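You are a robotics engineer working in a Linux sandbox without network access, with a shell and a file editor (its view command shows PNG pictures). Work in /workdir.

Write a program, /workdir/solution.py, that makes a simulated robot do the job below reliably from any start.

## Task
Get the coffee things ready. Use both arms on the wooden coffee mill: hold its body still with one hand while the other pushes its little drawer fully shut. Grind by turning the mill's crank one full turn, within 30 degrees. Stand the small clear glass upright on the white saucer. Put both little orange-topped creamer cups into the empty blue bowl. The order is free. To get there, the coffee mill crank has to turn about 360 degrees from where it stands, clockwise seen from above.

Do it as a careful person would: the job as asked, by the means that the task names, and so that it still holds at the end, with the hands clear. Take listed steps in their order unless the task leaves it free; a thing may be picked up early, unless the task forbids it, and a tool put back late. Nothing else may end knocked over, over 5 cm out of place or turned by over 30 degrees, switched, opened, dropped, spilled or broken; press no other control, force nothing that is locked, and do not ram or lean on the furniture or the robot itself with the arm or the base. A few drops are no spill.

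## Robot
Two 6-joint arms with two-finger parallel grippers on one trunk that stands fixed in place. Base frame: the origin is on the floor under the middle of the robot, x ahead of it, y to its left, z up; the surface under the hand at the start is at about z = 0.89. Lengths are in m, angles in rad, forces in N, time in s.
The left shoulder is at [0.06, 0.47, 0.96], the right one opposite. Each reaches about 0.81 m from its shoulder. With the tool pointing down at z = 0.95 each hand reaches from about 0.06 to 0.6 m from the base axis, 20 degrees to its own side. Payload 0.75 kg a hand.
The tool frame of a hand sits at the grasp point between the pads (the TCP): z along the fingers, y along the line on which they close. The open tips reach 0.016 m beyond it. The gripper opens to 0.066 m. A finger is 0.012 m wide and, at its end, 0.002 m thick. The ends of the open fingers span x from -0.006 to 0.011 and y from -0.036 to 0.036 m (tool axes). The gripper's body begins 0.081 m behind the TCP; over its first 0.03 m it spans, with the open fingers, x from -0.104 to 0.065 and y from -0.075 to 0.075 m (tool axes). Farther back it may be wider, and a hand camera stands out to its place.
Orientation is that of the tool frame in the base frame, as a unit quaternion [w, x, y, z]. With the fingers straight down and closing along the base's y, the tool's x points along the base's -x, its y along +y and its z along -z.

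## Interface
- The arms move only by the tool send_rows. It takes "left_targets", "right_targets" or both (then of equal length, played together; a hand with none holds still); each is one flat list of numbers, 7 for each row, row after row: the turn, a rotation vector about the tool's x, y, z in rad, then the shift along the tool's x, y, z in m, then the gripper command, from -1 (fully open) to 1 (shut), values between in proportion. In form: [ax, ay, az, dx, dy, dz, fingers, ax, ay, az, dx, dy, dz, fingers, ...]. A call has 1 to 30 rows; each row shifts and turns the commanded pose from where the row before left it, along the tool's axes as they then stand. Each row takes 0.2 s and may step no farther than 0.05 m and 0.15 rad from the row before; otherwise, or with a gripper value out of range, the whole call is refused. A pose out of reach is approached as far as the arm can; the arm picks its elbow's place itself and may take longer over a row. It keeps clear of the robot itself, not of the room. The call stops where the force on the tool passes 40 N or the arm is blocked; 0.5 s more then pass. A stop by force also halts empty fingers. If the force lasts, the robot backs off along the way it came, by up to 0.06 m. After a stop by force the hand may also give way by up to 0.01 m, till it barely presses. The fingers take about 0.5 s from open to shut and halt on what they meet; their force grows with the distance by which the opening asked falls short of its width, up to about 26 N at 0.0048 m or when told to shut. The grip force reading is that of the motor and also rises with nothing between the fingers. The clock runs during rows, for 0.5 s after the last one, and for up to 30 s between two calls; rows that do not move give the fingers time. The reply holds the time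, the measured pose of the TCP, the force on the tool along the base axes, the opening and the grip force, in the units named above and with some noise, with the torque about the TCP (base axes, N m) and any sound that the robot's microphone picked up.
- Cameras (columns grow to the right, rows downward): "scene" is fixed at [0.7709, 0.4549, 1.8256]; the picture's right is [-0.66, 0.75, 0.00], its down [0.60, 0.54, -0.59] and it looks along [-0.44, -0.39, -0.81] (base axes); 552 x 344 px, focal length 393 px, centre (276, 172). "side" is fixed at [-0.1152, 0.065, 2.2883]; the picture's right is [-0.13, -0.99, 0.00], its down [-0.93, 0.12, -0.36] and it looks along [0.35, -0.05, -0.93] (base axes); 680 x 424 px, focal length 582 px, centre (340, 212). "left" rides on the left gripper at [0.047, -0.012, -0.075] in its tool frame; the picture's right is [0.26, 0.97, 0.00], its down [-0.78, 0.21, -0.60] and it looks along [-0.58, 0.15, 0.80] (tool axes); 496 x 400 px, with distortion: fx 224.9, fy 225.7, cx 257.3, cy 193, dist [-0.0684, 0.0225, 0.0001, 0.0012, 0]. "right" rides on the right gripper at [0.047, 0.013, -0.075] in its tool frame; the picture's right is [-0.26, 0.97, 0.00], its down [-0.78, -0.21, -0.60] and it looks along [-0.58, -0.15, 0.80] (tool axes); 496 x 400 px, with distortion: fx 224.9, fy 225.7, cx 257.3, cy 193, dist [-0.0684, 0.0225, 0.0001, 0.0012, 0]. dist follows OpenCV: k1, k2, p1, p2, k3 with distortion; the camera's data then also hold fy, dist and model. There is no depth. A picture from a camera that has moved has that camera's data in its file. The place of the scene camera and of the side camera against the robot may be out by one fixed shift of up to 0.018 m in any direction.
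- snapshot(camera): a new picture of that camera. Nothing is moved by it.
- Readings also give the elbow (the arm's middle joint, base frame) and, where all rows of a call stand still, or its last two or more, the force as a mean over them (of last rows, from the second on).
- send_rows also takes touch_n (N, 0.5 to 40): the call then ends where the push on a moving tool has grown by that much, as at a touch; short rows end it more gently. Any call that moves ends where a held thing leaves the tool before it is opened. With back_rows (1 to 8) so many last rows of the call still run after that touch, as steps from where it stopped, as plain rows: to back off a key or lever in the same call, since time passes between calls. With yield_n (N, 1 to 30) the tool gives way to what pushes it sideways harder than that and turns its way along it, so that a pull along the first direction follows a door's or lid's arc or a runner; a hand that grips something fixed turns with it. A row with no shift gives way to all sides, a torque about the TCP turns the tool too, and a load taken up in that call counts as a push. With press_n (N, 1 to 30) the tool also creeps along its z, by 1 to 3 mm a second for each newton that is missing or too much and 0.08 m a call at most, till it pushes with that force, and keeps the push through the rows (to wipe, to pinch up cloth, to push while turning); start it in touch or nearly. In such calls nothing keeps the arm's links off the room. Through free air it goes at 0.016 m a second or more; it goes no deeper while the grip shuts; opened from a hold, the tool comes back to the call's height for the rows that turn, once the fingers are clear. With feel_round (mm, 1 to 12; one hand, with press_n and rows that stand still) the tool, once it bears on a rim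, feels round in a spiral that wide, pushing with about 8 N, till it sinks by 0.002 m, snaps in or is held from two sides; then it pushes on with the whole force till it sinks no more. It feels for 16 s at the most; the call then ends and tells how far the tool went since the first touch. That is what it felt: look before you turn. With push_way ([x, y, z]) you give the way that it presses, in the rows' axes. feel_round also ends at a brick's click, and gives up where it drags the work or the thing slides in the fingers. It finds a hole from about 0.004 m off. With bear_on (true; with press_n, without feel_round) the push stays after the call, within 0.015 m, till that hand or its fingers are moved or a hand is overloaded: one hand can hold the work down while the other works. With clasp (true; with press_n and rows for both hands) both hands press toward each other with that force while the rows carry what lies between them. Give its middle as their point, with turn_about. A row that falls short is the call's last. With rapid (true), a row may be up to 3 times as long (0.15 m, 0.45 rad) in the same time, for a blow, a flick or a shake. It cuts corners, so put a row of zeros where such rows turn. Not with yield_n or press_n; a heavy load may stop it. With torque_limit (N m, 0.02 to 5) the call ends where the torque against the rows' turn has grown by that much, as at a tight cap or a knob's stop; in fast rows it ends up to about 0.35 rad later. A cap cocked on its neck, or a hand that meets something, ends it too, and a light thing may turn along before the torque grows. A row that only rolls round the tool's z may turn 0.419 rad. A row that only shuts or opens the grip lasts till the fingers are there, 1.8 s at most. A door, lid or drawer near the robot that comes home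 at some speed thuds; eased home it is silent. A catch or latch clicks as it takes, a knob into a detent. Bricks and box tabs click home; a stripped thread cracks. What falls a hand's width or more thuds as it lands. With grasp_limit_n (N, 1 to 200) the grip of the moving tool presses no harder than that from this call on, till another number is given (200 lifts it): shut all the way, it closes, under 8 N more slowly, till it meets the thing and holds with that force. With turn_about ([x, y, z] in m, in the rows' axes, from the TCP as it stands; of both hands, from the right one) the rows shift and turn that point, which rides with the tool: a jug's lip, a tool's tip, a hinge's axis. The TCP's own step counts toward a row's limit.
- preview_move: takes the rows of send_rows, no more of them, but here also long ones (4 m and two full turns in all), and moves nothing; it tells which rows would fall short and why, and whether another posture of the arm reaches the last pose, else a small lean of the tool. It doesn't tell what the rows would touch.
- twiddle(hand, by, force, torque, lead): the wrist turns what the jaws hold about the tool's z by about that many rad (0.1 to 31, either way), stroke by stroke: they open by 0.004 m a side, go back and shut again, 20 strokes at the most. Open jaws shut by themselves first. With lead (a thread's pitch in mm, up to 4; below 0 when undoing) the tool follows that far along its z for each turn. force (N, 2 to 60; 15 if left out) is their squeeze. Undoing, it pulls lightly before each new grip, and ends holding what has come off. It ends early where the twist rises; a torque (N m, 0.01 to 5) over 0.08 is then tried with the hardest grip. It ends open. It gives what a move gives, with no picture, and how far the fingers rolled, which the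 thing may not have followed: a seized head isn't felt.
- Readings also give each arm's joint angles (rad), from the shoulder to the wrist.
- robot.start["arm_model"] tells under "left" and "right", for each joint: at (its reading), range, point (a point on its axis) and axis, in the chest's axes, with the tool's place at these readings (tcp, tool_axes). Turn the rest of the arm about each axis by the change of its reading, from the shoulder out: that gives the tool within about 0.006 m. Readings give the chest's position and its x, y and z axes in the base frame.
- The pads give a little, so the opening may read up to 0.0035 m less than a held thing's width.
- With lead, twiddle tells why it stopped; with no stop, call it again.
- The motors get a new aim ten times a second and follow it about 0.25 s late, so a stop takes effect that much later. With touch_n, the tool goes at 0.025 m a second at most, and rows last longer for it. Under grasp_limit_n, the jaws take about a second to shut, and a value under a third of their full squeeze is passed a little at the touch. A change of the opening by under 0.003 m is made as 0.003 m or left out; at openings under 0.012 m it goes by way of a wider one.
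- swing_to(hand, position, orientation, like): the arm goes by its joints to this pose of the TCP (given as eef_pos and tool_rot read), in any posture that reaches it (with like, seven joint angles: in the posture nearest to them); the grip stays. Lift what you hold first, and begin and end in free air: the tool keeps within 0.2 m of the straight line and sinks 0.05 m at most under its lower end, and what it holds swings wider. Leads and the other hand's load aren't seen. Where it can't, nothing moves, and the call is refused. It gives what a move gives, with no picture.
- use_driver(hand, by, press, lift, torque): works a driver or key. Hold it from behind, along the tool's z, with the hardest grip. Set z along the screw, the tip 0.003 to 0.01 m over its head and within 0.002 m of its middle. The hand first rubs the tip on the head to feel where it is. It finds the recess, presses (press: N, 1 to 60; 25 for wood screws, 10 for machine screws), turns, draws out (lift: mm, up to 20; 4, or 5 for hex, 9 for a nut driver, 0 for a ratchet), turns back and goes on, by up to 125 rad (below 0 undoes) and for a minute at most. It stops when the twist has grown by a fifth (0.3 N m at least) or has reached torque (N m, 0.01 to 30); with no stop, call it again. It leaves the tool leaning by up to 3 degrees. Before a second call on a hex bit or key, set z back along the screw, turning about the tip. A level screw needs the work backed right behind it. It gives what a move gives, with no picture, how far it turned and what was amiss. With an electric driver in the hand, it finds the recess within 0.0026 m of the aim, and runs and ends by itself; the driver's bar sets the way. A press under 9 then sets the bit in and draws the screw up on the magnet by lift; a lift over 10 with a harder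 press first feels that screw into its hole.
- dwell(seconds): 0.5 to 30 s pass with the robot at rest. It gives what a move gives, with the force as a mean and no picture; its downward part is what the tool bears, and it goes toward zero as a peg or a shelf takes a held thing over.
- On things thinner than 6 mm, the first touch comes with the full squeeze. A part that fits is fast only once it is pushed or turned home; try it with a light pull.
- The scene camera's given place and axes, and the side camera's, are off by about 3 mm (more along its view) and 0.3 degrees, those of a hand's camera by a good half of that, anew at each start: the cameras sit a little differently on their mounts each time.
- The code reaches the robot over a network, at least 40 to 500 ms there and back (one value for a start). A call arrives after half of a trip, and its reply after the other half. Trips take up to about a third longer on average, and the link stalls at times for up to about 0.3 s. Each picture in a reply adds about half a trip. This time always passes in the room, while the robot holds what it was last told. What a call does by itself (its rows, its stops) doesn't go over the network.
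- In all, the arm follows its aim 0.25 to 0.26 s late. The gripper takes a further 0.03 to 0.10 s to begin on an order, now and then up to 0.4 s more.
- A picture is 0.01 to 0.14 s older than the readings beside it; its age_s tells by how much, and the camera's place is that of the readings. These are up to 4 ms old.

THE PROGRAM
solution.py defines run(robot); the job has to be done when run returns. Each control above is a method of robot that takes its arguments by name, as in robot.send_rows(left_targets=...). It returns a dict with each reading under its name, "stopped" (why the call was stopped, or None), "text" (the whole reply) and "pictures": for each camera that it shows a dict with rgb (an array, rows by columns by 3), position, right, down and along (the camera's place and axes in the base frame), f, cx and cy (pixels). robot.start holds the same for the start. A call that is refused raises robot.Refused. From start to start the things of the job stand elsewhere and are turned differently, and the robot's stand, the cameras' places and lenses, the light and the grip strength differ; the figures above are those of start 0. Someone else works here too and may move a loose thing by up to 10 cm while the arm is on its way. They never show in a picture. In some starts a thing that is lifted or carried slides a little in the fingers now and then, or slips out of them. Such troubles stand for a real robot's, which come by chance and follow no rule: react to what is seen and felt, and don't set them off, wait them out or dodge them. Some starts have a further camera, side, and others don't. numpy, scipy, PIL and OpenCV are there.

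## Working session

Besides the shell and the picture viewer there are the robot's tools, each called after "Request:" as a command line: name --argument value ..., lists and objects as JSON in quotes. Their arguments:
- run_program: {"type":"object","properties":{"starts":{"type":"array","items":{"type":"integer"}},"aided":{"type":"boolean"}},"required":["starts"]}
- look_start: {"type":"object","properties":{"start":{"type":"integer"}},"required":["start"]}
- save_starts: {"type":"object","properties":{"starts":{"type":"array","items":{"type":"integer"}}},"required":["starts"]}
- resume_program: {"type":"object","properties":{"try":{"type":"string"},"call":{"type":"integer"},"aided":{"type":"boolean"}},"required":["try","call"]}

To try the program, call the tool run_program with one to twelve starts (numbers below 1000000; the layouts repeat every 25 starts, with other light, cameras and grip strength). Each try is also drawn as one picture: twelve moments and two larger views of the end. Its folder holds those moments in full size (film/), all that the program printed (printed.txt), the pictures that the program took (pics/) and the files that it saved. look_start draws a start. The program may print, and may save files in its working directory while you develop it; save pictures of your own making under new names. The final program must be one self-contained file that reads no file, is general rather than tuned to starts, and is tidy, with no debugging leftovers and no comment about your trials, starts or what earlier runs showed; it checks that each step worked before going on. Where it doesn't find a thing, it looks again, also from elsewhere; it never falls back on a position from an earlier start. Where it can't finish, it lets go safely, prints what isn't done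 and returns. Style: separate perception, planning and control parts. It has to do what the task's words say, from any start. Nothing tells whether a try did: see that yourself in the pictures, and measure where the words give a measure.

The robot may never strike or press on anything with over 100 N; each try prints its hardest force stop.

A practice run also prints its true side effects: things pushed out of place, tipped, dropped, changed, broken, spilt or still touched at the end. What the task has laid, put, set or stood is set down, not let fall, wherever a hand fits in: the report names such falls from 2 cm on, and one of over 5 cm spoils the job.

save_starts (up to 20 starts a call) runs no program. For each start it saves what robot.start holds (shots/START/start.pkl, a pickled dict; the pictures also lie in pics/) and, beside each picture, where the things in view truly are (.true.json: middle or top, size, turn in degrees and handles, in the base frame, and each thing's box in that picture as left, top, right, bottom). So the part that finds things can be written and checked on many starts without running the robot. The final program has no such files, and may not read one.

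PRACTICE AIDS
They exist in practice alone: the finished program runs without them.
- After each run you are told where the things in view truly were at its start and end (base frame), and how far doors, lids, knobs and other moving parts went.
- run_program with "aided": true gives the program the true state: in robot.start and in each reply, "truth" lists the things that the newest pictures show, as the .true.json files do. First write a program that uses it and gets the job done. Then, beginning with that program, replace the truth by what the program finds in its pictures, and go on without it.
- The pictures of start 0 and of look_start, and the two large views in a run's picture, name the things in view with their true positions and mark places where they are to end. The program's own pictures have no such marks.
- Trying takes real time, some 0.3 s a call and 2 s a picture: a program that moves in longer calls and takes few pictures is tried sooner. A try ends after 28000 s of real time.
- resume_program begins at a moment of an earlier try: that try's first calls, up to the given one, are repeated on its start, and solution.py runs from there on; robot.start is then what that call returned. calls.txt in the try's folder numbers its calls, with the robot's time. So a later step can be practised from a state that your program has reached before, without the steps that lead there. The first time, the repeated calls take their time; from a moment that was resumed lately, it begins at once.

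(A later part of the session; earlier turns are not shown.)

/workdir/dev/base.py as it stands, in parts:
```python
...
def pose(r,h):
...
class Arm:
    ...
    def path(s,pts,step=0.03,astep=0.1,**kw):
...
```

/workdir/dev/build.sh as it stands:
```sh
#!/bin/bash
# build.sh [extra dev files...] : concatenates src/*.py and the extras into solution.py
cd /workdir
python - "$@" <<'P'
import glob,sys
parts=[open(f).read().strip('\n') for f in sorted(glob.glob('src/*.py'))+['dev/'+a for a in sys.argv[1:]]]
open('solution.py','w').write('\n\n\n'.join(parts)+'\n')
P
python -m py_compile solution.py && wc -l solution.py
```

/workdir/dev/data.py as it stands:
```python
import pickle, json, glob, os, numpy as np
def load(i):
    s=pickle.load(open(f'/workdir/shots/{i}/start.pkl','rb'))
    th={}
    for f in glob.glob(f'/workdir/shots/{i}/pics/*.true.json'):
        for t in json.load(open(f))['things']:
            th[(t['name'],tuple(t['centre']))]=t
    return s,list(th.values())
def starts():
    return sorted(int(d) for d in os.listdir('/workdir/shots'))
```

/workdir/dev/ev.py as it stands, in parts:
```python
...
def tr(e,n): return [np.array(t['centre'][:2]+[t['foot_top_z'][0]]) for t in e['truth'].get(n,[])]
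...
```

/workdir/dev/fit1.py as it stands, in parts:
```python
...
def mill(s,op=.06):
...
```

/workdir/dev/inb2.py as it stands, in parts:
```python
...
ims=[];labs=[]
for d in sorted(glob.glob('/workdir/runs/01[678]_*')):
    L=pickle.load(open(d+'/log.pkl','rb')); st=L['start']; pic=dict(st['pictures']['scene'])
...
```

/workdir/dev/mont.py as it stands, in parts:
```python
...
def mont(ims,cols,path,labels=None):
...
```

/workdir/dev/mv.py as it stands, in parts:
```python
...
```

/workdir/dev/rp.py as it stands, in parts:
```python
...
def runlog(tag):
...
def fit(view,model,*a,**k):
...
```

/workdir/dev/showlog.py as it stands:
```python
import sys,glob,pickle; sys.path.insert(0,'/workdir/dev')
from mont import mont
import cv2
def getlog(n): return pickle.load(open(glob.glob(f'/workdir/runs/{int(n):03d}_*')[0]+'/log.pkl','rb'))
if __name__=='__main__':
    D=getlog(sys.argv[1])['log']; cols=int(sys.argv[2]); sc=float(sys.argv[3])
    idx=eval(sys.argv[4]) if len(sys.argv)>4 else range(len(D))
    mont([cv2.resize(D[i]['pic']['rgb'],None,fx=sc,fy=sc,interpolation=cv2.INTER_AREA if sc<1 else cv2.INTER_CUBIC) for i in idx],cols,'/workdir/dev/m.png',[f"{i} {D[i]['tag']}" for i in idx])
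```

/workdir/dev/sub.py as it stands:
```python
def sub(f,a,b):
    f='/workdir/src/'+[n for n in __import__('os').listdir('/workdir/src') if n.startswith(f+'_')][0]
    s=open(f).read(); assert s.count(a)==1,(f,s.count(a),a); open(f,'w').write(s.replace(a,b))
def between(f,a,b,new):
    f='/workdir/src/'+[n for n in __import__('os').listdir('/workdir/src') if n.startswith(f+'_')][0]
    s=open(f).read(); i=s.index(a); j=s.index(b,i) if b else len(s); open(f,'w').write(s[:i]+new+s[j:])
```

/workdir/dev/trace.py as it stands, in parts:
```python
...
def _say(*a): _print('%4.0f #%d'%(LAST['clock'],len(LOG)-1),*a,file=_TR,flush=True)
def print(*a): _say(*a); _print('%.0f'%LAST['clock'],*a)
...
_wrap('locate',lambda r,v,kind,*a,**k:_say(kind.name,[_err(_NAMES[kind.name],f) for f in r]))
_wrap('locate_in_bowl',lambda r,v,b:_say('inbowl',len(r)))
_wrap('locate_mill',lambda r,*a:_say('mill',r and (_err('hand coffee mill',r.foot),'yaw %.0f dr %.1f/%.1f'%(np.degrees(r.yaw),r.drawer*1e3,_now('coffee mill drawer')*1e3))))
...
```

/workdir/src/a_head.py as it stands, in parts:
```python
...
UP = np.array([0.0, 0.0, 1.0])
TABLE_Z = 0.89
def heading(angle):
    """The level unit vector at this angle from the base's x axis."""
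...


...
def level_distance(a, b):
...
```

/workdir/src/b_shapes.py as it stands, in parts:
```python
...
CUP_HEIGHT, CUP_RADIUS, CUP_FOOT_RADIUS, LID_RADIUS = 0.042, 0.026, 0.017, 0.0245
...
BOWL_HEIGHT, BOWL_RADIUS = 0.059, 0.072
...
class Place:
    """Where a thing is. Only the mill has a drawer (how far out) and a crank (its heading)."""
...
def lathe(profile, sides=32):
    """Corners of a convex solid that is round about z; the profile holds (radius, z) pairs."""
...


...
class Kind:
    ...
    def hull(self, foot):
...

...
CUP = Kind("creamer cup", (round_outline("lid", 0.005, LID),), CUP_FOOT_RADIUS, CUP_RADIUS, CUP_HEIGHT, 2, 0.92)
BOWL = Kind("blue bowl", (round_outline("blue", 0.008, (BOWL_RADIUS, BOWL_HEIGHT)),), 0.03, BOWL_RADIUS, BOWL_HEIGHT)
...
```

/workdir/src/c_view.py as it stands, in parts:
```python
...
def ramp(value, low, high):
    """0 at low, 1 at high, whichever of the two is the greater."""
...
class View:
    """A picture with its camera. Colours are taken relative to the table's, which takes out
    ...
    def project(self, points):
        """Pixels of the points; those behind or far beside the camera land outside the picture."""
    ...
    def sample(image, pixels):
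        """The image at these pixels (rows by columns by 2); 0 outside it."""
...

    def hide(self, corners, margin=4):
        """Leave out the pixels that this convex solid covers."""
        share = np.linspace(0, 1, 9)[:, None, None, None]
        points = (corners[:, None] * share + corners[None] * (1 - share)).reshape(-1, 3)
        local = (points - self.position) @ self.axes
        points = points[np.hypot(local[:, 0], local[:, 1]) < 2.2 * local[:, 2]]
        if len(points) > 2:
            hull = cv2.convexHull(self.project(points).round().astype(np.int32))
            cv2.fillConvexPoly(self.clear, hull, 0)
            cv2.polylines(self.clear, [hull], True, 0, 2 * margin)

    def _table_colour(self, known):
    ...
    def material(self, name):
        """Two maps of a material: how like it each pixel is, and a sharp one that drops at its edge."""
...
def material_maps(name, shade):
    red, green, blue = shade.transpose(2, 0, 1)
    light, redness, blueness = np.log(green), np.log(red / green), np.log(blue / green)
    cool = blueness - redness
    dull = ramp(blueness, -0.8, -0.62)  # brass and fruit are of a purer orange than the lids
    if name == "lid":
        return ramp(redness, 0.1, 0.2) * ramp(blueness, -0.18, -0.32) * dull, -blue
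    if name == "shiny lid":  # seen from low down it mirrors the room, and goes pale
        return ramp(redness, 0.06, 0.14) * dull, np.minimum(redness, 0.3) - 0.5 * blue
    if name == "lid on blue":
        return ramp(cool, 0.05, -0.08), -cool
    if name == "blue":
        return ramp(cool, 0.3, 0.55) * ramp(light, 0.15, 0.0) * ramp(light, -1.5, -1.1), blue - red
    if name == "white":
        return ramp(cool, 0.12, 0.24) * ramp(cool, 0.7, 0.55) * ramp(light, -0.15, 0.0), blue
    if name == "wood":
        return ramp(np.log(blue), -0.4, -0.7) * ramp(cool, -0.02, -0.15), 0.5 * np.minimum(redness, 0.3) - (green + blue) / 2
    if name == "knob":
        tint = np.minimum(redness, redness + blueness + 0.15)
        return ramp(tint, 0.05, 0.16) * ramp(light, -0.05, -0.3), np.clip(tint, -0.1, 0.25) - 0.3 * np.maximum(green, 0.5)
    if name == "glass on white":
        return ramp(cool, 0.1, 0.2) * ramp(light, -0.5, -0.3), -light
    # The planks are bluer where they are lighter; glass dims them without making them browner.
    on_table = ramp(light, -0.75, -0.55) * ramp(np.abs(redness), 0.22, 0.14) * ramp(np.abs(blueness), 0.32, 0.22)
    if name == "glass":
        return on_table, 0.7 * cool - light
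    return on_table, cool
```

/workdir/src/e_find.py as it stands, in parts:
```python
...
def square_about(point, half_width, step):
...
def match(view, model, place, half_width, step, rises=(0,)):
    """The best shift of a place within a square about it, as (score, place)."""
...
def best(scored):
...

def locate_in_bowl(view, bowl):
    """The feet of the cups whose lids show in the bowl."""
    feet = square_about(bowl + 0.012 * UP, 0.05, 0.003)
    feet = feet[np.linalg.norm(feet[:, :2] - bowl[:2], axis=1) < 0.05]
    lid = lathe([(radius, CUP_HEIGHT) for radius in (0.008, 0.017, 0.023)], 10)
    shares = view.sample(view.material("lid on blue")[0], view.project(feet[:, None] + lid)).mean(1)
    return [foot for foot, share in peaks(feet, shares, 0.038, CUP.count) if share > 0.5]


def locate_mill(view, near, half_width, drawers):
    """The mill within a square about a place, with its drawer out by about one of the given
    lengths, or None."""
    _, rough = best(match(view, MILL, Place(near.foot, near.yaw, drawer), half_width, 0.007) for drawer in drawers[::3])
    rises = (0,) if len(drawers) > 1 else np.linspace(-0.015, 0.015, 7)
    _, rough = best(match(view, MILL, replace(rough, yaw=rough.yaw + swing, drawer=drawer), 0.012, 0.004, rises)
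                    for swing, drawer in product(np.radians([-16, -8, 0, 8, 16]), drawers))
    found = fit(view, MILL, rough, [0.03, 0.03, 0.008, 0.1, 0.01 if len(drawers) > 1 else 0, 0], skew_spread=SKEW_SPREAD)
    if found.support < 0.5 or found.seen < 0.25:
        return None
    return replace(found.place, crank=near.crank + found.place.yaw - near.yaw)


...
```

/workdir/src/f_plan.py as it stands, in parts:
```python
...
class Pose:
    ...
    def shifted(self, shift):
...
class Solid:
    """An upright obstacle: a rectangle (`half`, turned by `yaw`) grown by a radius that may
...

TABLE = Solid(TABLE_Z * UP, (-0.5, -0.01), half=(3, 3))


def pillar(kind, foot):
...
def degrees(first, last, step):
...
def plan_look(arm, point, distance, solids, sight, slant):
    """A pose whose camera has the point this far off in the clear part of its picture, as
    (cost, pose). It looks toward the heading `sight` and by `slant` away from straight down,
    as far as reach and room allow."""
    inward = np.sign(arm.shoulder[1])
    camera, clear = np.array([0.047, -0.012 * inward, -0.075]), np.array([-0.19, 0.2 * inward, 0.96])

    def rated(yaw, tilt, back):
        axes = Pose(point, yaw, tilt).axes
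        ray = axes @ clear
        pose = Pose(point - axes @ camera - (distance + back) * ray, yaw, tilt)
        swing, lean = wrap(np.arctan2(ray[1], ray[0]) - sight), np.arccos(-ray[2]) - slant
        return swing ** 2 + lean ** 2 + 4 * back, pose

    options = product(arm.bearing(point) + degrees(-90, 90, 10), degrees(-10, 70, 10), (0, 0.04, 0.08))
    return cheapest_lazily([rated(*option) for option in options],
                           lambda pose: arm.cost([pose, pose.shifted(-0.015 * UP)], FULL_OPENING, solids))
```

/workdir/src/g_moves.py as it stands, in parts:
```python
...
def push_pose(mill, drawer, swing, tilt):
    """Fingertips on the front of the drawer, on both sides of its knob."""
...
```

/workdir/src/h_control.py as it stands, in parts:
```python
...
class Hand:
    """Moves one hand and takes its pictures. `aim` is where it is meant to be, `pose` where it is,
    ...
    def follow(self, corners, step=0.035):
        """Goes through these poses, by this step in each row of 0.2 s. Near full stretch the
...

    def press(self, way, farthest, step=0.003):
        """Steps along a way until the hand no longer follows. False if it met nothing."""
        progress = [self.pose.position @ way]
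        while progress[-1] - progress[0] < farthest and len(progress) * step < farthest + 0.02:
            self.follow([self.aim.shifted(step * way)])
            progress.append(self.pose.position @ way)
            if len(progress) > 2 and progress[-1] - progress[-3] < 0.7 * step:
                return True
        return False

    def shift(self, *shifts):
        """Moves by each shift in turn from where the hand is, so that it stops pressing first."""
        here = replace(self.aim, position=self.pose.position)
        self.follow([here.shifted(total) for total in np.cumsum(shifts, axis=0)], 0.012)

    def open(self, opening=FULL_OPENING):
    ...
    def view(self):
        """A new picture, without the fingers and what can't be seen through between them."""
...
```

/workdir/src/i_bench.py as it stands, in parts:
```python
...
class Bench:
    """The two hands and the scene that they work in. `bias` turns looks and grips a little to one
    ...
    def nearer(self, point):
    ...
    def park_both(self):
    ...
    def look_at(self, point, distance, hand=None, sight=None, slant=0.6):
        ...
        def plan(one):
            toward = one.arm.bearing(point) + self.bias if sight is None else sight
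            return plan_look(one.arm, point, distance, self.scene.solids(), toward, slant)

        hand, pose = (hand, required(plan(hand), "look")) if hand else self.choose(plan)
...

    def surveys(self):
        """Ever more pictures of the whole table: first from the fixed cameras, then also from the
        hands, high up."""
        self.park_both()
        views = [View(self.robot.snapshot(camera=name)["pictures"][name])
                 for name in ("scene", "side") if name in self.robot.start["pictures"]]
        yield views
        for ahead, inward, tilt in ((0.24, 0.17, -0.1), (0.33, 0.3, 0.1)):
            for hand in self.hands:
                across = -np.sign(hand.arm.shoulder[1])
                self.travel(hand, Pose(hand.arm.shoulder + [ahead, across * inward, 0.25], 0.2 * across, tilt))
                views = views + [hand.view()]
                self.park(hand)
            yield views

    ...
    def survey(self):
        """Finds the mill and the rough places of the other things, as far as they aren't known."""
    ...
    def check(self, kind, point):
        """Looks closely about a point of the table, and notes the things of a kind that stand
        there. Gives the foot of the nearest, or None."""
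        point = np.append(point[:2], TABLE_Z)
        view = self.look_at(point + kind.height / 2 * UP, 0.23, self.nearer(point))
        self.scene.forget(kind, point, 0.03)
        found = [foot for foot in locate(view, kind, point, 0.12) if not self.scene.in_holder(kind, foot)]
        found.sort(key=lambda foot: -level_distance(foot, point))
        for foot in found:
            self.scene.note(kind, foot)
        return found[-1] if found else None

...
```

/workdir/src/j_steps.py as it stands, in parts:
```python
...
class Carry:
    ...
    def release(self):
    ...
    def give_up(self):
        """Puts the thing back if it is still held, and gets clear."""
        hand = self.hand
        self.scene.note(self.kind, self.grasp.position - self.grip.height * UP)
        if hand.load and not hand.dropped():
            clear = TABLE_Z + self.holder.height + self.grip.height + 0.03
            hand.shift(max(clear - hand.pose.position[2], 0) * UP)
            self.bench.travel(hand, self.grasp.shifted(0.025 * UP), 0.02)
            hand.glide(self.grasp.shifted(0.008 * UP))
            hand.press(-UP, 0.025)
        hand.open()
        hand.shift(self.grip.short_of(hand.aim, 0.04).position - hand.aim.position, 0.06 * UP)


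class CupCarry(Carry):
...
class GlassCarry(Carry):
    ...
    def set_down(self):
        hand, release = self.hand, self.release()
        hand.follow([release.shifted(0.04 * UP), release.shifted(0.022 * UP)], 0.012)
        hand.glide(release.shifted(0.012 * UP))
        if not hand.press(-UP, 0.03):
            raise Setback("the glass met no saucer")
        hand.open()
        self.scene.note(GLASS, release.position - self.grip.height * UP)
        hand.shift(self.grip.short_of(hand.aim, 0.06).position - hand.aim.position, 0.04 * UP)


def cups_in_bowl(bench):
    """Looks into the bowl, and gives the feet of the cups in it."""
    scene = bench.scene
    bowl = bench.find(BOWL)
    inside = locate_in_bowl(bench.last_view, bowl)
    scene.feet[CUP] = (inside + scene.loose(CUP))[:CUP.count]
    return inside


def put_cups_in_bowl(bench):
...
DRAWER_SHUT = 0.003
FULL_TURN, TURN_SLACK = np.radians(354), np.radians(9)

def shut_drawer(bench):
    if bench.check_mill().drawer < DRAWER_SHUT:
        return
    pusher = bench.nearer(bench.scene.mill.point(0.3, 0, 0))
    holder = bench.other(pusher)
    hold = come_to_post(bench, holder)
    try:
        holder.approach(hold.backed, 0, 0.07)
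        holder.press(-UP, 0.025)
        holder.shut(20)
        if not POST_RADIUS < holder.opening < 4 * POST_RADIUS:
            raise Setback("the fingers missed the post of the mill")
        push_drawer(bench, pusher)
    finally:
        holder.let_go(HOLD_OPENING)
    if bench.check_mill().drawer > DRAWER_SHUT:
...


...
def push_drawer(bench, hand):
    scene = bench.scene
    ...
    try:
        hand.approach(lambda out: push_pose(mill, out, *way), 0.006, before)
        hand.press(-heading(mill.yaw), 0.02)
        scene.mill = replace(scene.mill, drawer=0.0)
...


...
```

View /workdir/dev/m.png

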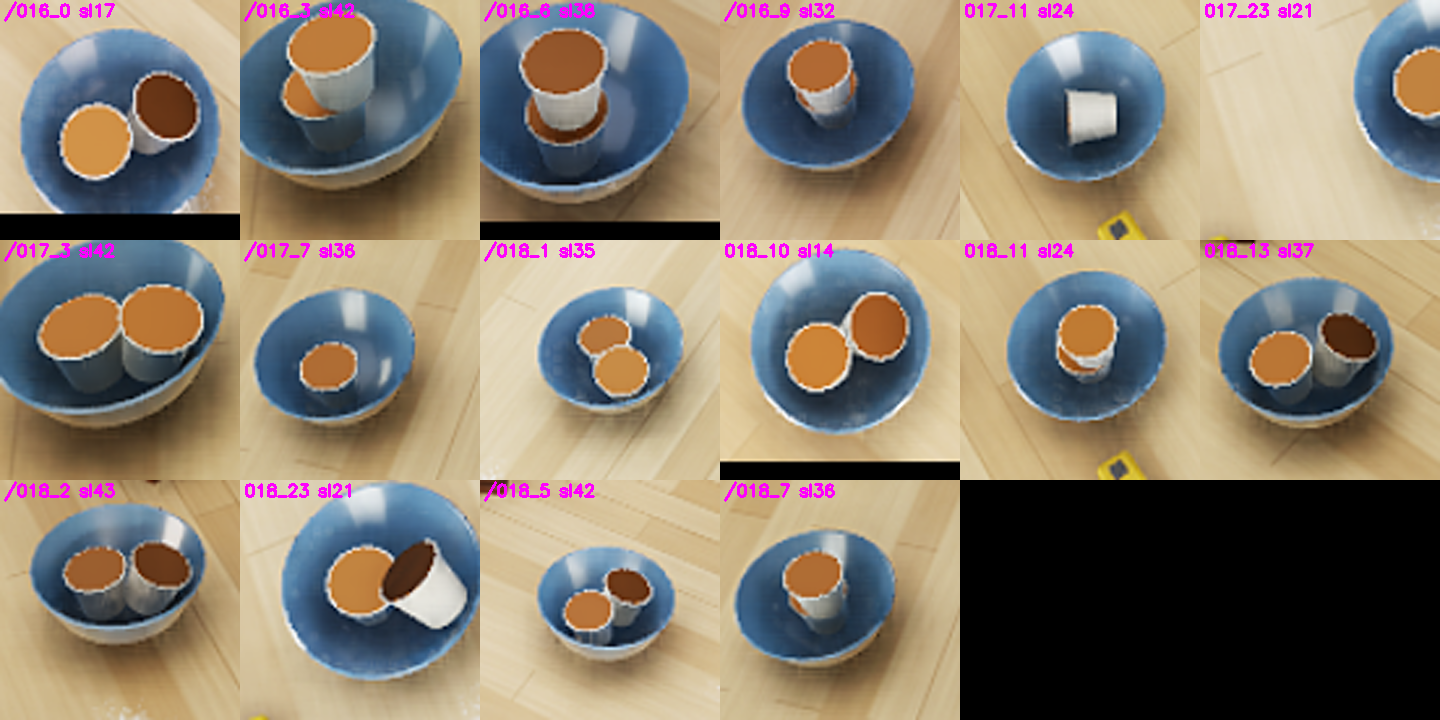

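```bash
cd /workdir/dev; python mv.py 18 26 36 start23; echo; python mv.py 18 56 67 start23; echo; python mv.py 18 76 86 start10;  echo; python mv.py 18 118 135 start2; python mv.py 18 140 153 start13; grep -A12 "shut right 0.01" ../runs/018_start2/trace.txt | cut -c1-120 | head -24
```

```text
l 27 14 [0.71  0.229 0.105] err [2 5 2] lead [1 0 6] y-21/-21 t60/60 s0.538 F20 w0.045 
l 30 8 [0.759 0.222 0.068] err [ 0 -1 -1] lead [-1  0 -1] y-20/-20 t60/60 s0.577 F7 w0.045 
l 31 3 [0.759 0.222 0.053] err [ 0 -2  5] lead [-1  0 -1] y-20/-20 t60/60 s0.574 F11 w0.045 
l 31 1 [0.759 0.222 0.053] err [ 0 -2  4] lead [-1  0 -1] y-19/-20 t60/60 s0.574 F14 w0.045 
l 32 1 [0.759 0.222 0.052] err [ 0 -1  4] lead [-1  0 -1] y-19/-20 t60/60 s0.574 F16 w0.056 
l 34 8 [0.735 0.233 0.113] err [ 0  2 -4] lead [-3  1 26] y-19/-20 t59/60 s0.562 F28 w0.056 
l 36 4 [0.664 0.238 0.144] err [ 3 -1  1] lead [-2  1 29] y-29/-30 t40/40 s0.567 F7 w0.056 

l 59 18 [0.714 0.235 0.105] err [2 0 3] lead [1 0 6] y-36/-36 t53/53 s0.566 F25 w0.047 
l 61 2 [0.71  0.242 0.109] err [ 2  0 -1] lead [ 0  0 32] y-36/-36 t52/53 s0.562 F8 w0.047 
l 62 3 [0.707 0.244 0.09 ] err [ 0  1 -1] lead [-2  0 -2] y-36/-36 t52/53 s0.554 F10 w0.047 
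l 63 4 [0.721 0.237 0.076] err [2 4 6] lead [1 0 6] y-36/-36 t53/53 s0.564 F20 w0.047 
l 64 1 [0.721 0.237 0.076] err [3 3 6] lead [1 0 6] y-36/-36 t53/53 s0.564 F17 w0.056 
l 66 8 [0.703 0.249 0.142] err [ 1 -1 -3] lead [-4  1 24] y-36/-36 t52/53 s0.565 F29 w0.056 

l 78 18 [0.65  0.253 0.112] err [-1 -1  3] lead [ 1 -1  5] y-20/-20 t35/35 s0.553 F25 w0.046 
l 80 2 [0.648 0.254 0.105] err [-2  1 -3] lead [-3  1 21] y-20/-20 t34/35 s0.552 F27 w0.046 
l 81 3 [0.65  0.254 0.093] err [-2  2  1] lead [-2  1 -2] y-20/-20 t34/35 s0.549 F6 w0.046 
l 82 4 [0.666 0.248 0.077] err [0 1 5] lead [ 2 -1  5] y-20/-20 t35/35 s0.558 F24 w0.046 
l 83 1 [0.667 0.247 0.077] err [1 0 5] lead [ 2 -1  5] y-20/-20 t35/35 s0.558 F3 w0.056 
l 86 8 [0.651 0.252 0.15 ] err [ 1 -1 -2] lead [-4  2 21] y-20/-20 t35/35 s0.572 F29 w0.056 

l 119 3 [0.39  0.055 0.048] err [0 2 0] lead [ 2 -2  3] y-64/-64 t40/40 s0.427 F16 w0.054 
l 120 3 [0.399 0.037 0.048] err [0 1 0] lead [ 2 -2  3] y-64/-64 t40/40 s0.446 F16 w0.054 
l 121 1 [0.4   0.034 0.047] err [ 0  2 -1] lead [ 2 -2  3] y-64/-64 t40/40 s0.448 F17 w0.054 
l 122 1 [0.401 0.033 0.045] err [ 0  3 -2] lead [ 2 -2  3] y-64/-64 t39/40 s0.451 F22 w0.054 heard: thud
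l 123 1 [0.403 0.033 0.042] err [ 0  6 -6] lead [ 2 -2  3] y-63/-64 t39/40 s0.452 F29 w0.054 
l 124 1 [0.404 0.031 0.042] err [ 0  7 -5] lead [ 2 -2  3] y-63/-64 t39/40 s0.454 F27 w0.054 
l 124 1 [0.406 0.029 0.041] err [ 0  8 -7] lead [ 2 -2  3] y-63/-64 t39/40 s0.456 F31 w0.054 
l 125 1 [0.408 0.028 0.04 ] err [ 1  9 -8] lead [ 2 -2  3] y-63/-64 t38/40 s0.460 F34 w0.054 
l 126 1 [0.409 0.026 0.039] err [ 1 10 -9] lead [ 2 -2  3] y-63/-64 t38/40 s0.462 F36 w0.054 
l 127 1 [0.411 0.024 0.039] err [ 2 10 -9] lead [ 2 -2  3] y-63/-64 t38/40 s0.465 F36 w0.054 
l 128 1 [0.412 0.023 0.037] err [  1  12 -10] lead [ 2 -2  4] y-63/-64 t38/40 s0.466 F40 w0.054 
l 129 1 [0.414 0.021 0.037] err [  2  13 -10] lead [ 2 -2  4] y-63/-64 t38/40 s0.469 F3 w0.054 stopped in row 1 (left hand): the force on the tool passed its limit at 40 N (the readings are from after the stop); the commanded pose is now the mea
l 131 5 [0.39  0.065 0.041] err [-1 -1  3] lead [-1  1 12] y-63/-63 t38/38 s0.424 F18 w0.054 
r 132 1 [ 0.483 -0.075  0.1  ] err [ 8 -8  7] lead [-1 -1 -1] y113/114 t70/70 s0.552 F1 w0.036 
r 134 8 [ 0.513 -0.133  0.139] err [ 7 -7 14] lead [-1  0 18] y113/114 t70/70 s0.567 F10 w0.036 
l 140 3 [0.387 0.008 0.042] err [ 3  4 -2] lead [ 2 -2  3] y-64/-64 t45/45 s0.443 F16 w0.055 
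l 142 3 [ 0.395 -0.011  0.044] err [ 3  3 -2] lead [ 1 -2  4] y-64/-64 t45/45 s0.463 F16 w0.055 
l 144 3 [ 0.404 -0.028  0.043] err [ 3  3 -2] lead [ 1 -2  4] y-64/-64 t45/45 s0.481 F17 w0.055 
l 145 1 [ 0.404 -0.031  0.043] err [ 2  3 -2] lead [ 1 -2  4] y-64/-64 t45/45 s0.484 F18 w0.055 
l 146 1 [ 0.405 -0.033  0.042] err [ 2  4 -3] lead [ 1 -2  4] y-64/-64 t44/45 s0.486 F22 w0.055 
l 147 1 [ 0.405 -0.033  0.038] err [ 0  6 -7] lead [ 1 -2  4] y-64/-64 t43/45 s0.488 F31 w0.055 
l 148 1 [ 0.407 -0.035  0.036] err [ 1  7 -9] lead [ 1 -2  4] y-64/-64 t43/45 s0.491 F33 w0.055 
l 149 1 [ 0.408 -0.037  0.036] err [  1   8 -10] lead [ 1 -2  4] y-64/-64 t43/45 s0.493 F33 w0.055 
l 150 1 [ 0.409 -0.039  0.035] err [  0   8 -10] lead [ 1 -2  4] y-64/-64 t43/45 s0.495 F39 w0.055 
l 152 1 [ 0.41  -0.04   0.033] err [  0  10 -12] lead [ 1 -2  4] y-64/-64 t43/45 s0.497 F4 w0.055 stopped in row 1 (left hand): the force on the tool passed its limit at 40 N (the readings are from after the stop); the commanded pose is now the mea
 105 #17 shut right 0.0114 tilt 70 z 99
 110 #18 mill ([-17, -15, -5], 'yaw 116 dr 59.0/60.0')
 122 #18     ['heard: thud']
 129 #18    !! stopped 93 stopped in row 1 (left hand): the force on the tool passed its limit at 40 N (the readings are
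 134 #18 Setback: the left hand was stopped: stopped in row 1 (left hand): the force on the tool passed its limit at 40 
 145 #19 mill ([2, -2, -2], 'yaw 120 dr -0.9/0.0')
 149 #20 mill ([1, 1, -4], 'yaw 122 dr -0.9/0.0')
 152 #21 crank 359/2
 156 #22 knob ([-5, 0, -4], 'cr 1/2')
 166 #22 shut right 0.0255 tilt 46 z 225
 174 #23 knob ([-2, -5, 4], 'cr 53/54')
 178 #24 knob ([0, -1, -7], 'cr 52/54')
 188 #24 shut right 0.0255 tilt 56 z 223
```

```bash
cd /workdir/dev; cat > presses.py <<'E'
import sys,glob,pickle,re,numpy as np
for d in sorted(sum([glob.glob('/workdir/runs/%03d_*'%int(a)) for a in sys.argv[1:]],[])):
    M=pickle.load(open(d+'/moves.pkl','rb')); runs=[]; cur=[]
    for a,b in zip(M,M[1:]):
        st=b['aim'][0]-a['aim'][0]
        if a['side']==b['side'] and abs(np.linalg.norm(st)-.003)<1e-5:
            if not cur: cur=[a]
            cur.append(b)
        elif cur: runs.append(cur); cur=[]
    for r in runs:
        way=(r[1]['aim'][0]-r[0]['aim'][0])/.003; lag=np.array([m['aim'][0]-m['pos'] for m in r]); lag=(lag-lag[0])*1e3
        F=np.array([m['F'] for m in r]); 
        print(d[-11:],r[0]['side'][0],'%.0f'%r[0]['t'],'down' if way[2]<-.9 else 'PUSH',' '.join('%.0f/%.0f%s'%(l@way,np.linalg.norm(l),'*' if any('thud' in x for x in m['extra']) else '') for l,m in zip(lag[1:],r[1:])),' F', (-(F@way)).round().astype(int).tolist() if way[2]>-.9 else '')
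E
python presses.py 16 17 18 | sort -k4,4 -s
```

```text
/016_start0 l 65 PUSH -3/4  F [-4, 6]
/016_start0 l 145 PUSH 0/1* 3/6 5/8  F [14, 18, 25, 30]
/016_start9 l 151 PUSH -0/1 -0/1 2/4 4/9  F [22, 23, 23, 32, 38]
017_start23 l 156 PUSH 0/1 0/1 0/0 2/4 5/7  F [17, 18, 17, 18, 24, 30]
/017_start3 l 119 PUSH 0/0 0/0 -0/1 -0/1 1/2 4/6 6/10  F [17, 16, 17, 17, 16, 20, 25, 30]
/017_start7 l 261 PUSH -1/1 -1/2 -1/1 -0/1 -0/1 0/0* 3/5 5/9  F [19, 19, 20, 18, 20, 20, 23, 30, 36]
/018_start1 l 128 PUSH -0/0 1/1 1/1 -0/1 -1/2 -1/2 -1/2  F [20, 21, 20, 21, 21, 21, 22, 21]
018_start10 l 139 PUSH -1/1 -0/1 -1/1 -1/1 2/3 4/7  F [15, 15, 15, 15, 15, 21, 26]
018_start11 l 314 PUSH 0/1 0/1 -0/1 1/2 3/3 4/6 5/7 5/8 5/9  F [20, 22, 22, 22, 22, 26, 35, 36, 37, 40]
018_start13 l 144 PUSH -0/1 1/2 4/6 4/8 5/9 6/10 7/12  F [17, 18, 22, 30, 33, 32, 39, 3]
/018_start2 l 120 PUSH 0/1 1/3* 4/7 4/7 5/9 6/11 7/12 7/13 9/15 9/15  F [16, 16, 21, 29, 26, 31, 34, 36, 36, 39, -1]
018_start23 l 343 PUSH 1/2 1/3 2/5 3/6 4/7  F [31, 33, 34, 36, 39, 6]
/018_start5 l 143 PUSH 2/3 3/5 4/6 5/8 5/10  F [27, 32, 35, 36, 37, 2]
/018_start7 l 467 PUSH -0/1 0/2 2/6 4/9  F [19, 19, 23, 28, 34]
/016_start0 r 121 down 1/1 3/3 2/3 5/5 7/8  F 
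/016_start0 r 403 down -0/0 -1/1 -1/1 1/2 4/4  F 
/016_start3 r 376 down 2/2 2/2 3/3 6/6 8/9  F 
/016_start6 r 342 down 0/1 1/1 1/1 2/3 5/5 8/8  F 
/016_start9 r 130 down -1/1 -3/3 -1/1 2/3  F 
/016_start9 r 351 down -1/1 -1/1 -0/1 2/2 5/5  F 
017_start11 l 46 down 2/2 5/5  F 
017_start11 l 76 down -4/5 -3/4 0/3  F 
017_start11 r 129 down -2/2 -4/4 -1/1 2/3  F 
017_start11 r 163 down -1/1 -0/1 -0/1 3/3 6/6  F 
017_start11 r 200 down -5/6 -5/5 -2/3 1/3  F 
017_start11 r 236 down -3/3 -2/2 1/1  F 
017_start11 r 499 down 0/0 1/1 3/3 6/6  F 
017_start23 l 38 down 0/1 2/2 4/4  F 
017_start23 r 138 down -1/2 2/2 5/5  F 
017_start23 r 342 down 1/1 -0/1 1/1 3/4 6/6  F 
/017_start3 r 100 down -4/4 -1/1 2/2  F 
/017_start3 r 352 down -0/0 -0/0 0/0 3/3 6/6  F 
/017_start7 l 77 down -3/3 -2/3 1/3  F 
/017_start7 l 143 down 0/1 1/1 0/1 0/1 -1/1 -1/1 2/3 2/3 4/4 5/6 8/9  F 
/017_start7 r 236 down 2/2 3/4 4/5 7/7 9/10  F 
/017_start7 r 465 down 0/1 0/1 1/1 3/3 6/7  F 
/018_start1 r 108 down -1/2 1/3 4/5  F 
/018_start1 r 325 down 0/0 2/2 4/5  F 
018_start10 r 118 down -0/0 -0/1 0/1 2/3 5/5  F 
018_start10 r 334 down -1/1 -1/1 1/1 3/4  F 
018_start11 r 296 down -6/6 -3/3 -0/1  F 
018_start11 r 525 down 0/1 3/3 1/2 3/3 6/6  F 
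018_start13 r 120 down 3/3 1/2 4/4 7/7  F 
018_start13 r 385 down 1/2 2/2 3/3 4/4 6/7  F 
/018_start2 r 99 down 0/1 -0/1 0/0 3/3 6/6  F 
/018_start2 r 334 down 0/1 0/1 0/1 3/3 6/6  F 
018_start23 r 325 down -1/1 2/3 5/5  F 
018_start23 r 551 down 2/2 2/3 5/5 8/8  F 
/018_start5 r 123 down -0/1 -2/2 1/2 4/5  F 
/018_start5 r 350 down 0/1 2/2 2/3 3/4 5/5 7/7  F 
/018_start7 r 443 down 2/2 1/2 3/3 4/5 7/7  F 
/018_start7 r 664 down -0/1 0/1 0/1 1/2 4/5  F 
```

```bash
cd /workdir/dev; python - <<'E'
from ev import *
L=runlog('18_23')
print(L[12]['truth']['creamer cup']); print(L[11]['truth']['creamer cup']); print(L[11]['truth']['cereal bowl'])
E
python rp.py 2 1.3 18_23:6,11 18_10:10,15; sed -n 1,200p ../runs/018_start23/calls.txt | sed -n 44,62p | cut -c1-100
```

```text
[{'name': 'creamer cup', 'centre': [0.759, 0.194, 0.917], 'size': [0.052, 0.052, 0.042], 'yaw': 49.0, 'tilt': 0, 'foot_top_z': [0.896, 0.938]}, {'name': 'creamer cup', 'centre': [0.72, 0.223, 0.947], 'size': [0.052, 0.052, 0.042], 'yaw': -169.0, 'tilt': 42, 'foot_top_z': [0.907, 0.986]}]
[{'name': 'creamer cup', 'centre': [0.753, 0.199, 0.917], 'size': [0.052, 0.052, 0.042], 'yaw': 50.0, 'tilt': 0, 'foot_top_z': [0.896, 0.938]}, {'name': 'creamer cup', 'centre': [0.707, 0.222, 0.985], 'size': [0.052, 0.052, 0.042], 'yaw': -152.0, 'tilt': 15, 'foot_top_z': [0.956, 1.014]}]
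[{'name': 'cereal bowl', 'centre': [0.745, 0.201, 0.92], 'size': [0.144, 0.144, 0.059], 'yaw': 15.0, 'tilt': 0, 'foot_top_z': [0.89, 0.949]}]
18_23 6 [('locate', True)] [('0.81 0.64', [0.5, -3.7, 0.0], [11.0, 3.0, -5.0])]
18_23 11 [('locate', True)] [('0.78 0.82', [2.3, -3.0, -0.0], [3.0, 2.0, 4.0]), ('0.18 0.49', [-5.4, -0.4, 0.1], [-13.0, -2.0, 2.0])]
18_10 10 [('locate', True)] [('0.90 0.92', [1.5, 0.3, -0.3], [-1.0, 0.0, 1.0]), ('0.14 0.36', [1.4, 0.3, -0.1], [6.0, 5.0, -0.0])]
18_10 15 [('locate', True)] [('0.87 0.83', [0.8, -0.3, -0.1], [1.0, 2.0, 1.0])]
44 64.1 s send_rows
45 66.3 s send_rows
46 67.3 s send_rows
47 68.3 s send_rows
48 68.3 s snapshot
49 71.6 s send_rows
50 71.7 s snapshot
51 71.8 s snapshot
52 75.6 s send_rows
53 75.6 s snapshot
54 79.2 s send_rows
55 82.1 s send_rows
56 82.2 s snapshot
57 85.3 s send_rows
58 85.3 s snapshot
59 85.4 s snapshot
60 88.8 s send_rows
61 88.9 s snapshot
62 90.8 s send_rows
```

View /workdir/dev/m.png

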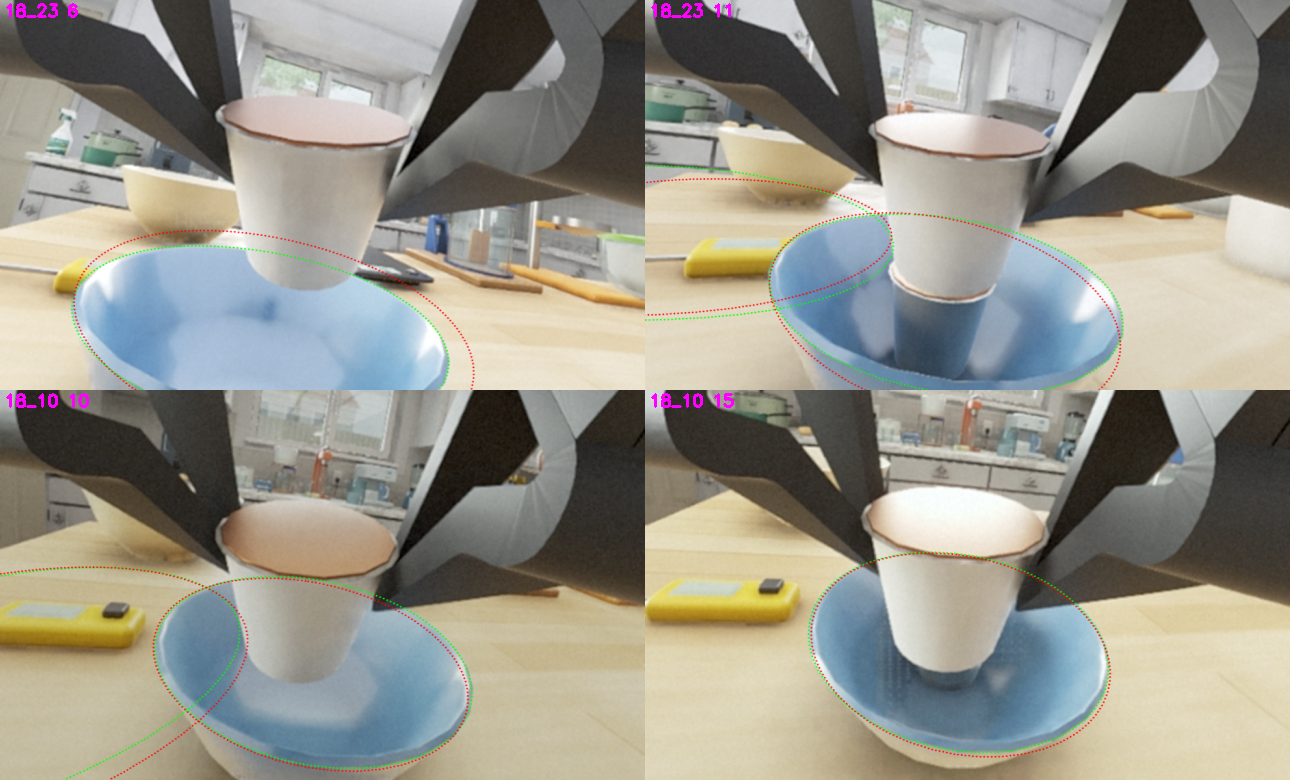

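```bash
cd /workdir/dev; cat > ortho.py <<'E'
from lib import *
ims=[];labs=[]
for i in eval(sys.argv[1]):
    s,th=load(i); v=View(s['pictures']['side' if 'side' in s['pictures'] else 'scene'])
    xs=np.arange(1.05,.15,-.004); ys=np.arange(.6,-.8,-.004); P=np.stack([*np.meshgrid(xs,ys,indexing='ij'),np.full((len(xs),len(ys)),.89)],-1)
    im=v.sample(v.rgb-4,v.project(P)).clip(0,255).astype(np.uint8)
    for x in (.4,.6,.8): im[int((1.05-x)/.004),::3]=(255,0,0)
    for y in (-.6,-.4,-.2,0,.2,.4): im[::3,int((.6-y)/.004)]=(255,0,0)
    ims.append(im); labs.append(str(i))
mont(ims,4,'/workdir/dev/m.png',labs)
E
python ortho.py "(0,1,2,3,4,5,6,7,8,9,11,12,13,16,18,24)"
```

```text
(no output)
```

View /workdir/dev/m.png

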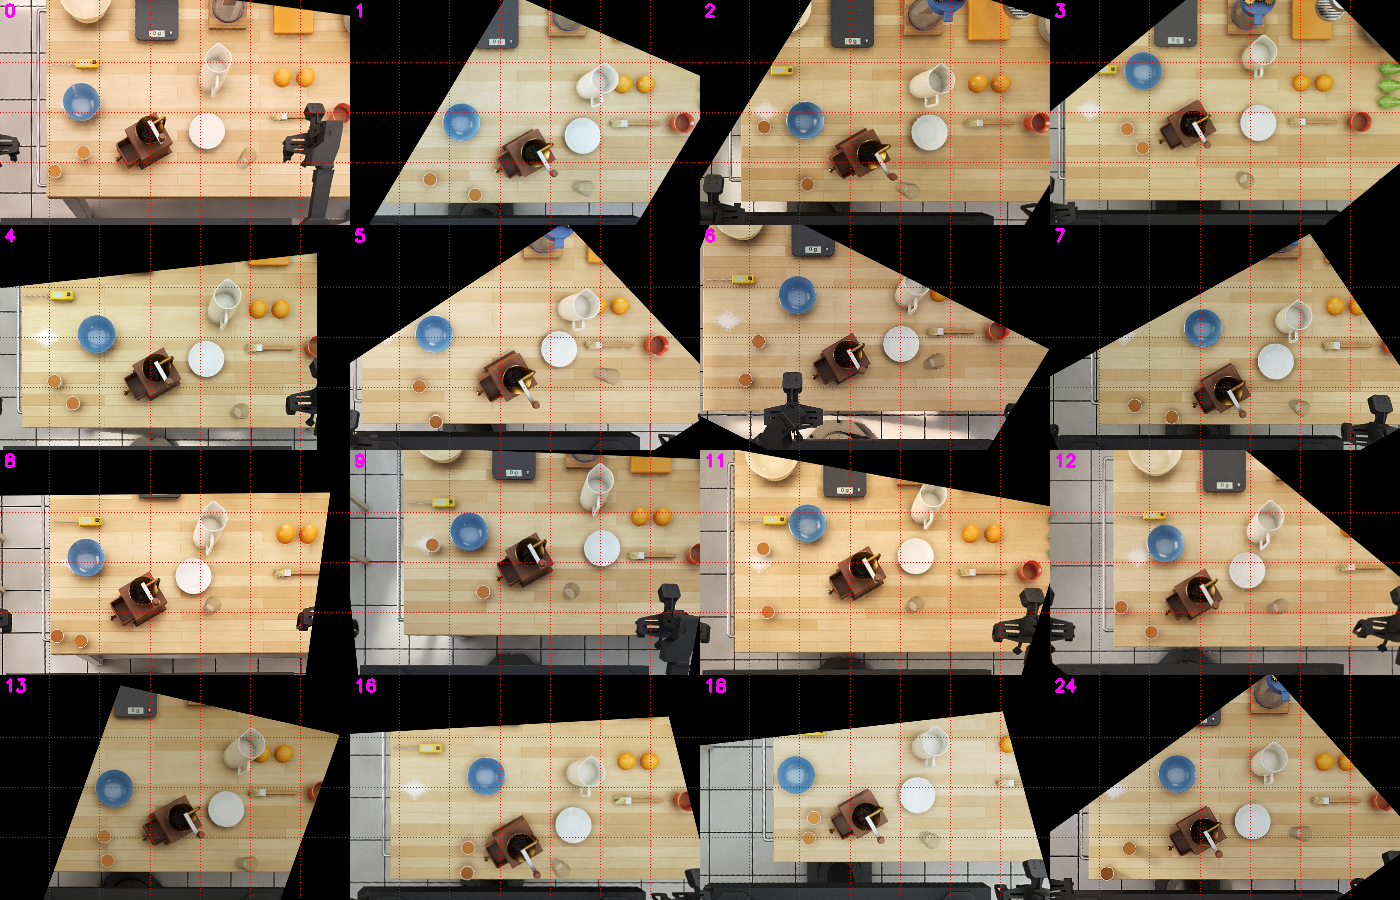

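```bash
cd /workdir/dev; python - <<'E'
from sub import *
sub('c','''    if name == "lid on blue":
        return ramp(cool, 0.05, -0.08), -cool
''','''    if name == "cup on blue":  # its white side counts too, but its lid for more
        return 0.7 * ramp(cool, 0.55, 0.4) + 0.3 * ramp(cool, 0.05, -0.08), -cool
''')
sub('c','''    def hide(self, corners, margin=4):
        """Leave out the pixels that this convex solid covers."""
''','''    def hide(self, corners, margin=4):
        """Leave out the pixels that this convex solid covers."""
        self.clear *= 1 - self.covered(corners, margin)

    def covered(self, corners, margin):
        """A map that is 1 on and about the pixels that this convex solid covers."""
        mask = np.zeros_like(self.clear)
''')
sub('c','''            cv2.fillConvexPoly(self.clear, hull, 0)
            cv2.polylines(self.clear, [hull], True, 0, 2 * margin)
''','''            cv2.fillConvexPoly(mask, hull, 1)
            cv2.polylines(mask, [hull], True, 1, 2 * margin)
        return mask
''')
between('e','def locate_in_bowl','def locate_mill','''def locate_in_bowl(view, near):
    """Where the cups are from the middle of the bowl, as (how well the picture shows into the bowl,
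    offsets). Whatever in it is of a cup's size and isn't blue is a cup."""
    rim = fit(view, BOWL.model, match(view, BOWL.model, Place(near), 0.04, 0.004)[1], [0.02, 0.02, 0.01, 0, 0, 0])
    bowl = rim.place.foot
    feet = square_about(bowl + 0.01 * UP, 0.045, 0.002)
    feet = feet[np.linalg.norm(feet[:, :2] - bowl[:2], axis=1) < 0.045]
    lids = view.project(feet[:, None] + lathe([(radius, CUP_HEIGHT) for radius in (0.008, 0.017, 0.024)], 12))
    opening = view.covered(bowl + lathe(((BOWL_RADIUS - 0.006, BOWL_HEIGHT),)), 0)
    likeness = view.material("cup on blue")[0] * opening * view.clear
    offsets = []
    for _ in range(CUP.count):
        shares = view.sample(likeness, lids).mean(1)
        if shares.max() > 0.4:
            offsets.append(feet[shares.argmax()] - bowl)
            likeness *= 1 - view.covered(CUP.hull(bowl + offsets[-1]), 1)
    sight = view.position - bowl
    return (rim.support > 0.6) * rim.seen ** 4 * sight[2] / np.linalg.norm(sight), offsets


''')
sub('f','''TABLE = Solid(TABLE_Z * UP, (-0.5, -0.01), half=(3, 3))
''','''TABLE = Solid(TABLE_Z * UP, (-0.5, -0.01), half=(3, 3))
CLUTTER = replace(TABLE, heights=(-0.5, 0.135))  # where other things of the kitchen may stand
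''')
sub('f','''    as far as reach and room allow."""
    inward''','''    as far as reach and room allow, and stays over whatever else may stand on the table."""
    solids = solids + [CLUTTER]
    inward''')
sub('f',"degrees(-10, 70, 10), (0, 0.04, 0.08))","degrees(-10, 70, 10), (0, 0.03, 0.06, 0.1, 0.15))")
between('h','    def press(','    def shift(','''    def press(self, way, farthest, step=0.003):
        """Steps along a way until the hand falls behind its aim. False if it met nothing."""
        lags = [(self.aim.position - self.pose.position) @ way]
        for _ in range(round(farthest / step)):
            self.follow([self.aim.shifted(step * way)])
            lags.append((self.aim.position - self.pose.position) @ way)
            if lags[-1] - min(lags) > 0.0037:
                return True
        return False

''')
sub('i','''            return plan_look(one.arm, point, distance, self.scene.solids(), toward, slant)
''','''            cost, pose = plan_look(one.arm, point, distance, self.scene.solids(), toward, slant)
            return cost + level_distance(point, one.arm.shoulder), pose
''')
sub('i',"0.23, self.nearer(point))","0.23)")
between('i','    def surveys(self):','        for ahead, inward','''    def fixed_views(self):
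        """Pictures from the fixed cameras, with the hands out of the way."""
        self.park_both()
        return [View(self.robot.snapshot(camera=name)["pictures"][name])
                for name in ("scene", "side") if name in self.robot.start["pictures"]]

    def surveys(self):
        """Ever more pictures of the whole table: first from the fixed cameras, then also from the
        hands, high up."""
        views = self.fixed_views()
        yield views
''')
sub('j','''    inside = locate_in_bowl(bench.last_view, bowl)
''','''    _, offsets = best(locate_in_bowl(view, bowl) for view in [bench.last_view] + bench.fixed_views())
    inside = [bowl + offset for offset in offsets]
''')
sub('j','''push_pose(mill, out, *way), 0.006, before)
        hand.press(-heading(mill.yaw), 0.02)''','''push_pose(mill, out, *way), 0.012, before)
        hand.press(-heading(mill.yaw), 0.045)''')
sub('j',"holder.press(-UP, 0.025)","holder.press(-UP, 0.03)")
sub('j',"if not hand.press(-UP, 0.03):","if not hand.press(-UP, 0.036):")
sub('j',"hand.press(-UP, 0.025)","hand.press(-UP, 0.03)")
sub('j',"FULL_TURN, TURN_SLACK = np.radians(354), np.radians(9)","FULL_TURN, TURN_SLACK = 2 * np.pi, np.radians(10)")
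s=open('trace.py').read()
s=s.replace("_say('inbowl',len(r))","_say('inbowl %.2f'%r[0],[(o[:2]*1e3).round().astype(int).tolist() for o in r[1]])")
open('trace.py','w').write(s)
E
cat > t27.py <<'E'
from ev import *
import os
def fv(e): return hv(e) if e['cam'] in('left','right') else View(e['pic'])
for d in sorted(glob.glob('/workdir/runs/01[678]_*')):
    tag=os.path.basename(d).replace('start',''); L=runlog(tag); out=[]; last=None
    for i,e in enumerate(L):
        if not(e['cam'] in('scene','side') or any(c[0]=='locate_in_bowl' for c in e.get('calls',[]))): continue
        b=tr(e,'cereal bowl')[0]; cups=[np.array(t['centre'])-b for t in e['truth']['creamer cup']]; cups=[c for c in cups if np.hypot(*c[:2])<.07]
        key=(e['cam'],len(cups))
        if key in [o[0] for o in out]: continue
        q,off=locate_in_bowl(fv(e),b)
        out.append((key,'%d %s q%.2f %d/%d%s %s'%(i,e['cam'],q,len(off),len(cups),'' if len(off)==len(cups) else ' !!!'+('stack' if any(c[2]>.06 for c in cups) else ''),[int(min(level_distance(o,c) for c in cups)*1e3) for o in off if cups])))
    print(tag,' | '.join(o[1] for o in out if o[0][1] or '!' in o[1]))
E
python t27.py
```

```text
016_0 7 left q0.78 1/1 [2] | 12 left q0.82 2/2 [7, 1]
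016_3 7 left q0.69 1/1 [2] | 12 left q0.55 0/2 !!!stack [] | 13 scene q0.76 1/2 !!!stack [34] | 14 side q0.98 1/2 !!!stack [6]
016_6 7 left q0.70 1/1 [3] | 12 left q0.70 1/2 !!!stack [35] | 13 scene q0.80 1/2 !!!stack [33] | 14 side q0.94 1/2 !!!stack [12]
016_9 7 left q0.59 1/1 [5] | 12 left q0.69 1/2 !!!stack [35] | 13 scene q0.85 1/2 !!!stack [21] | 14 side q0.92 1/2 !!!stack [18]
017_11 18 scene q0.92 1/1 [7] | 19 side q0.91 1/1 [6]
017_23 15 left q0.82 1/1 [5] | 20 left q0.83 2/2 [7, 4]
017_3 7 left q0.51 1/1 [2] | 12 left q0.48 2/2 [4, 11]
017_7 11 right q0.00 1/1 [19] | 17 scene q0.82 1/1 [4] | 18 side q1.00 1/1 [1]
018_1 7 left q0.74 1/1 [0] | 12 left q0.72 2/2 [2, 1]
018_10 11 left q0.80 1/1 [2] | 16 left q0.80 2/2 [4, 3] | 17 scene q0.97 2/2 [1, 6] | 18 side q0.92 2/2 [1, 8]
018_11 10 left q0.49 1/1 [5] | 15 left q0.56 1/2 !!!stack [41] | 16 scene q0.92 1/2 !!!stack [11] | 17 side q0.91 1/2 !!!stack [16]
018_13 7 left q0.88 1/1 [3] | 12 left q0.80 2/2 [7, 0]
018_2 7 left q0.74 1/1 [3] | 12 left q0.75 2/2 [4, 2]
018_23 7 left q0.74 1/1 [9] | 12 left q0.73 2/2 [8, 11] | 13 scene q0.94 2/2 [2, 3] | 14 side q0.96 2/2 [5, 4]
018_5 7 left q0.78 1/1 [1] | 12 left q0.78 2/2 [3, 2]
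018_7 7 right q0.00 1/1 [11] | 12 right q0.00 1/2 !!!stack [15] | 13 scene q0.82 1/2 !!!stack [19] | 14 side q1.00 1/2 !!!stack [3]
```

```bash
cd /workdir/dev; cat > cups.py <<'E'
_sd=CupCarry.set_down
def _state(h,tag):
    h.robot.snapshot(camera='scene'); LOG.pop()
    b=np.array(TRUTH['cereal bowl'][0]['centre']); b[2]=TABLE_Z; f=heading(h.aim.yaw); s=heading(h.aim.yaw+np.pi/2)
    loc=lambda p:[int(round(x*1e3)) for x in ((p-b)@f,(p-b)@s,p[2]-TABLE_Z)]
    _say('  ',tag,'tcp',loc(h.pose.position),'aim',loc(h.aim.position),[(loc(np.array(t['centre'])),t['tilt']) for t in TRUTH['creamer cup'] if level_distance(t['centre'],b)<.12],'bowl',TRUTH['cereal bowl'][0]['tilt'])
def _sd2(self):
    h=self.hand; f=Hand._send
    def g(hh,rows,**o):
        try: f(hh,rows,**o)
        finally: _state(hh,'w%.0f'%(hh.opening*1e3))
    e,r=self.release(); b=self.scene.feet[BOWL][0]; _say('   plan tilt %.0f->%.0f'%(np.degrees(self.grasp.tilt),np.degrees(r.tilt)),((e.position-b)*1e3).round(),((r.position-b)*1e3).round())
    _state(h,'hover'); Hand._send=g
    try: _sd(self)
    finally: Hand._send=f
CupCarry.set_down=_sd2
def _run(robot):
    bench=Bench(robot); bench.survey()
    for k in range(3):
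        try: put_cups_in_bowl(bench); break
        except Setback as s:
            print('Setback',s)
            if 'front' not in str(s): break
E
./build.sh hook.py trace.py cups.py
```

```text
1873 solution.py
```

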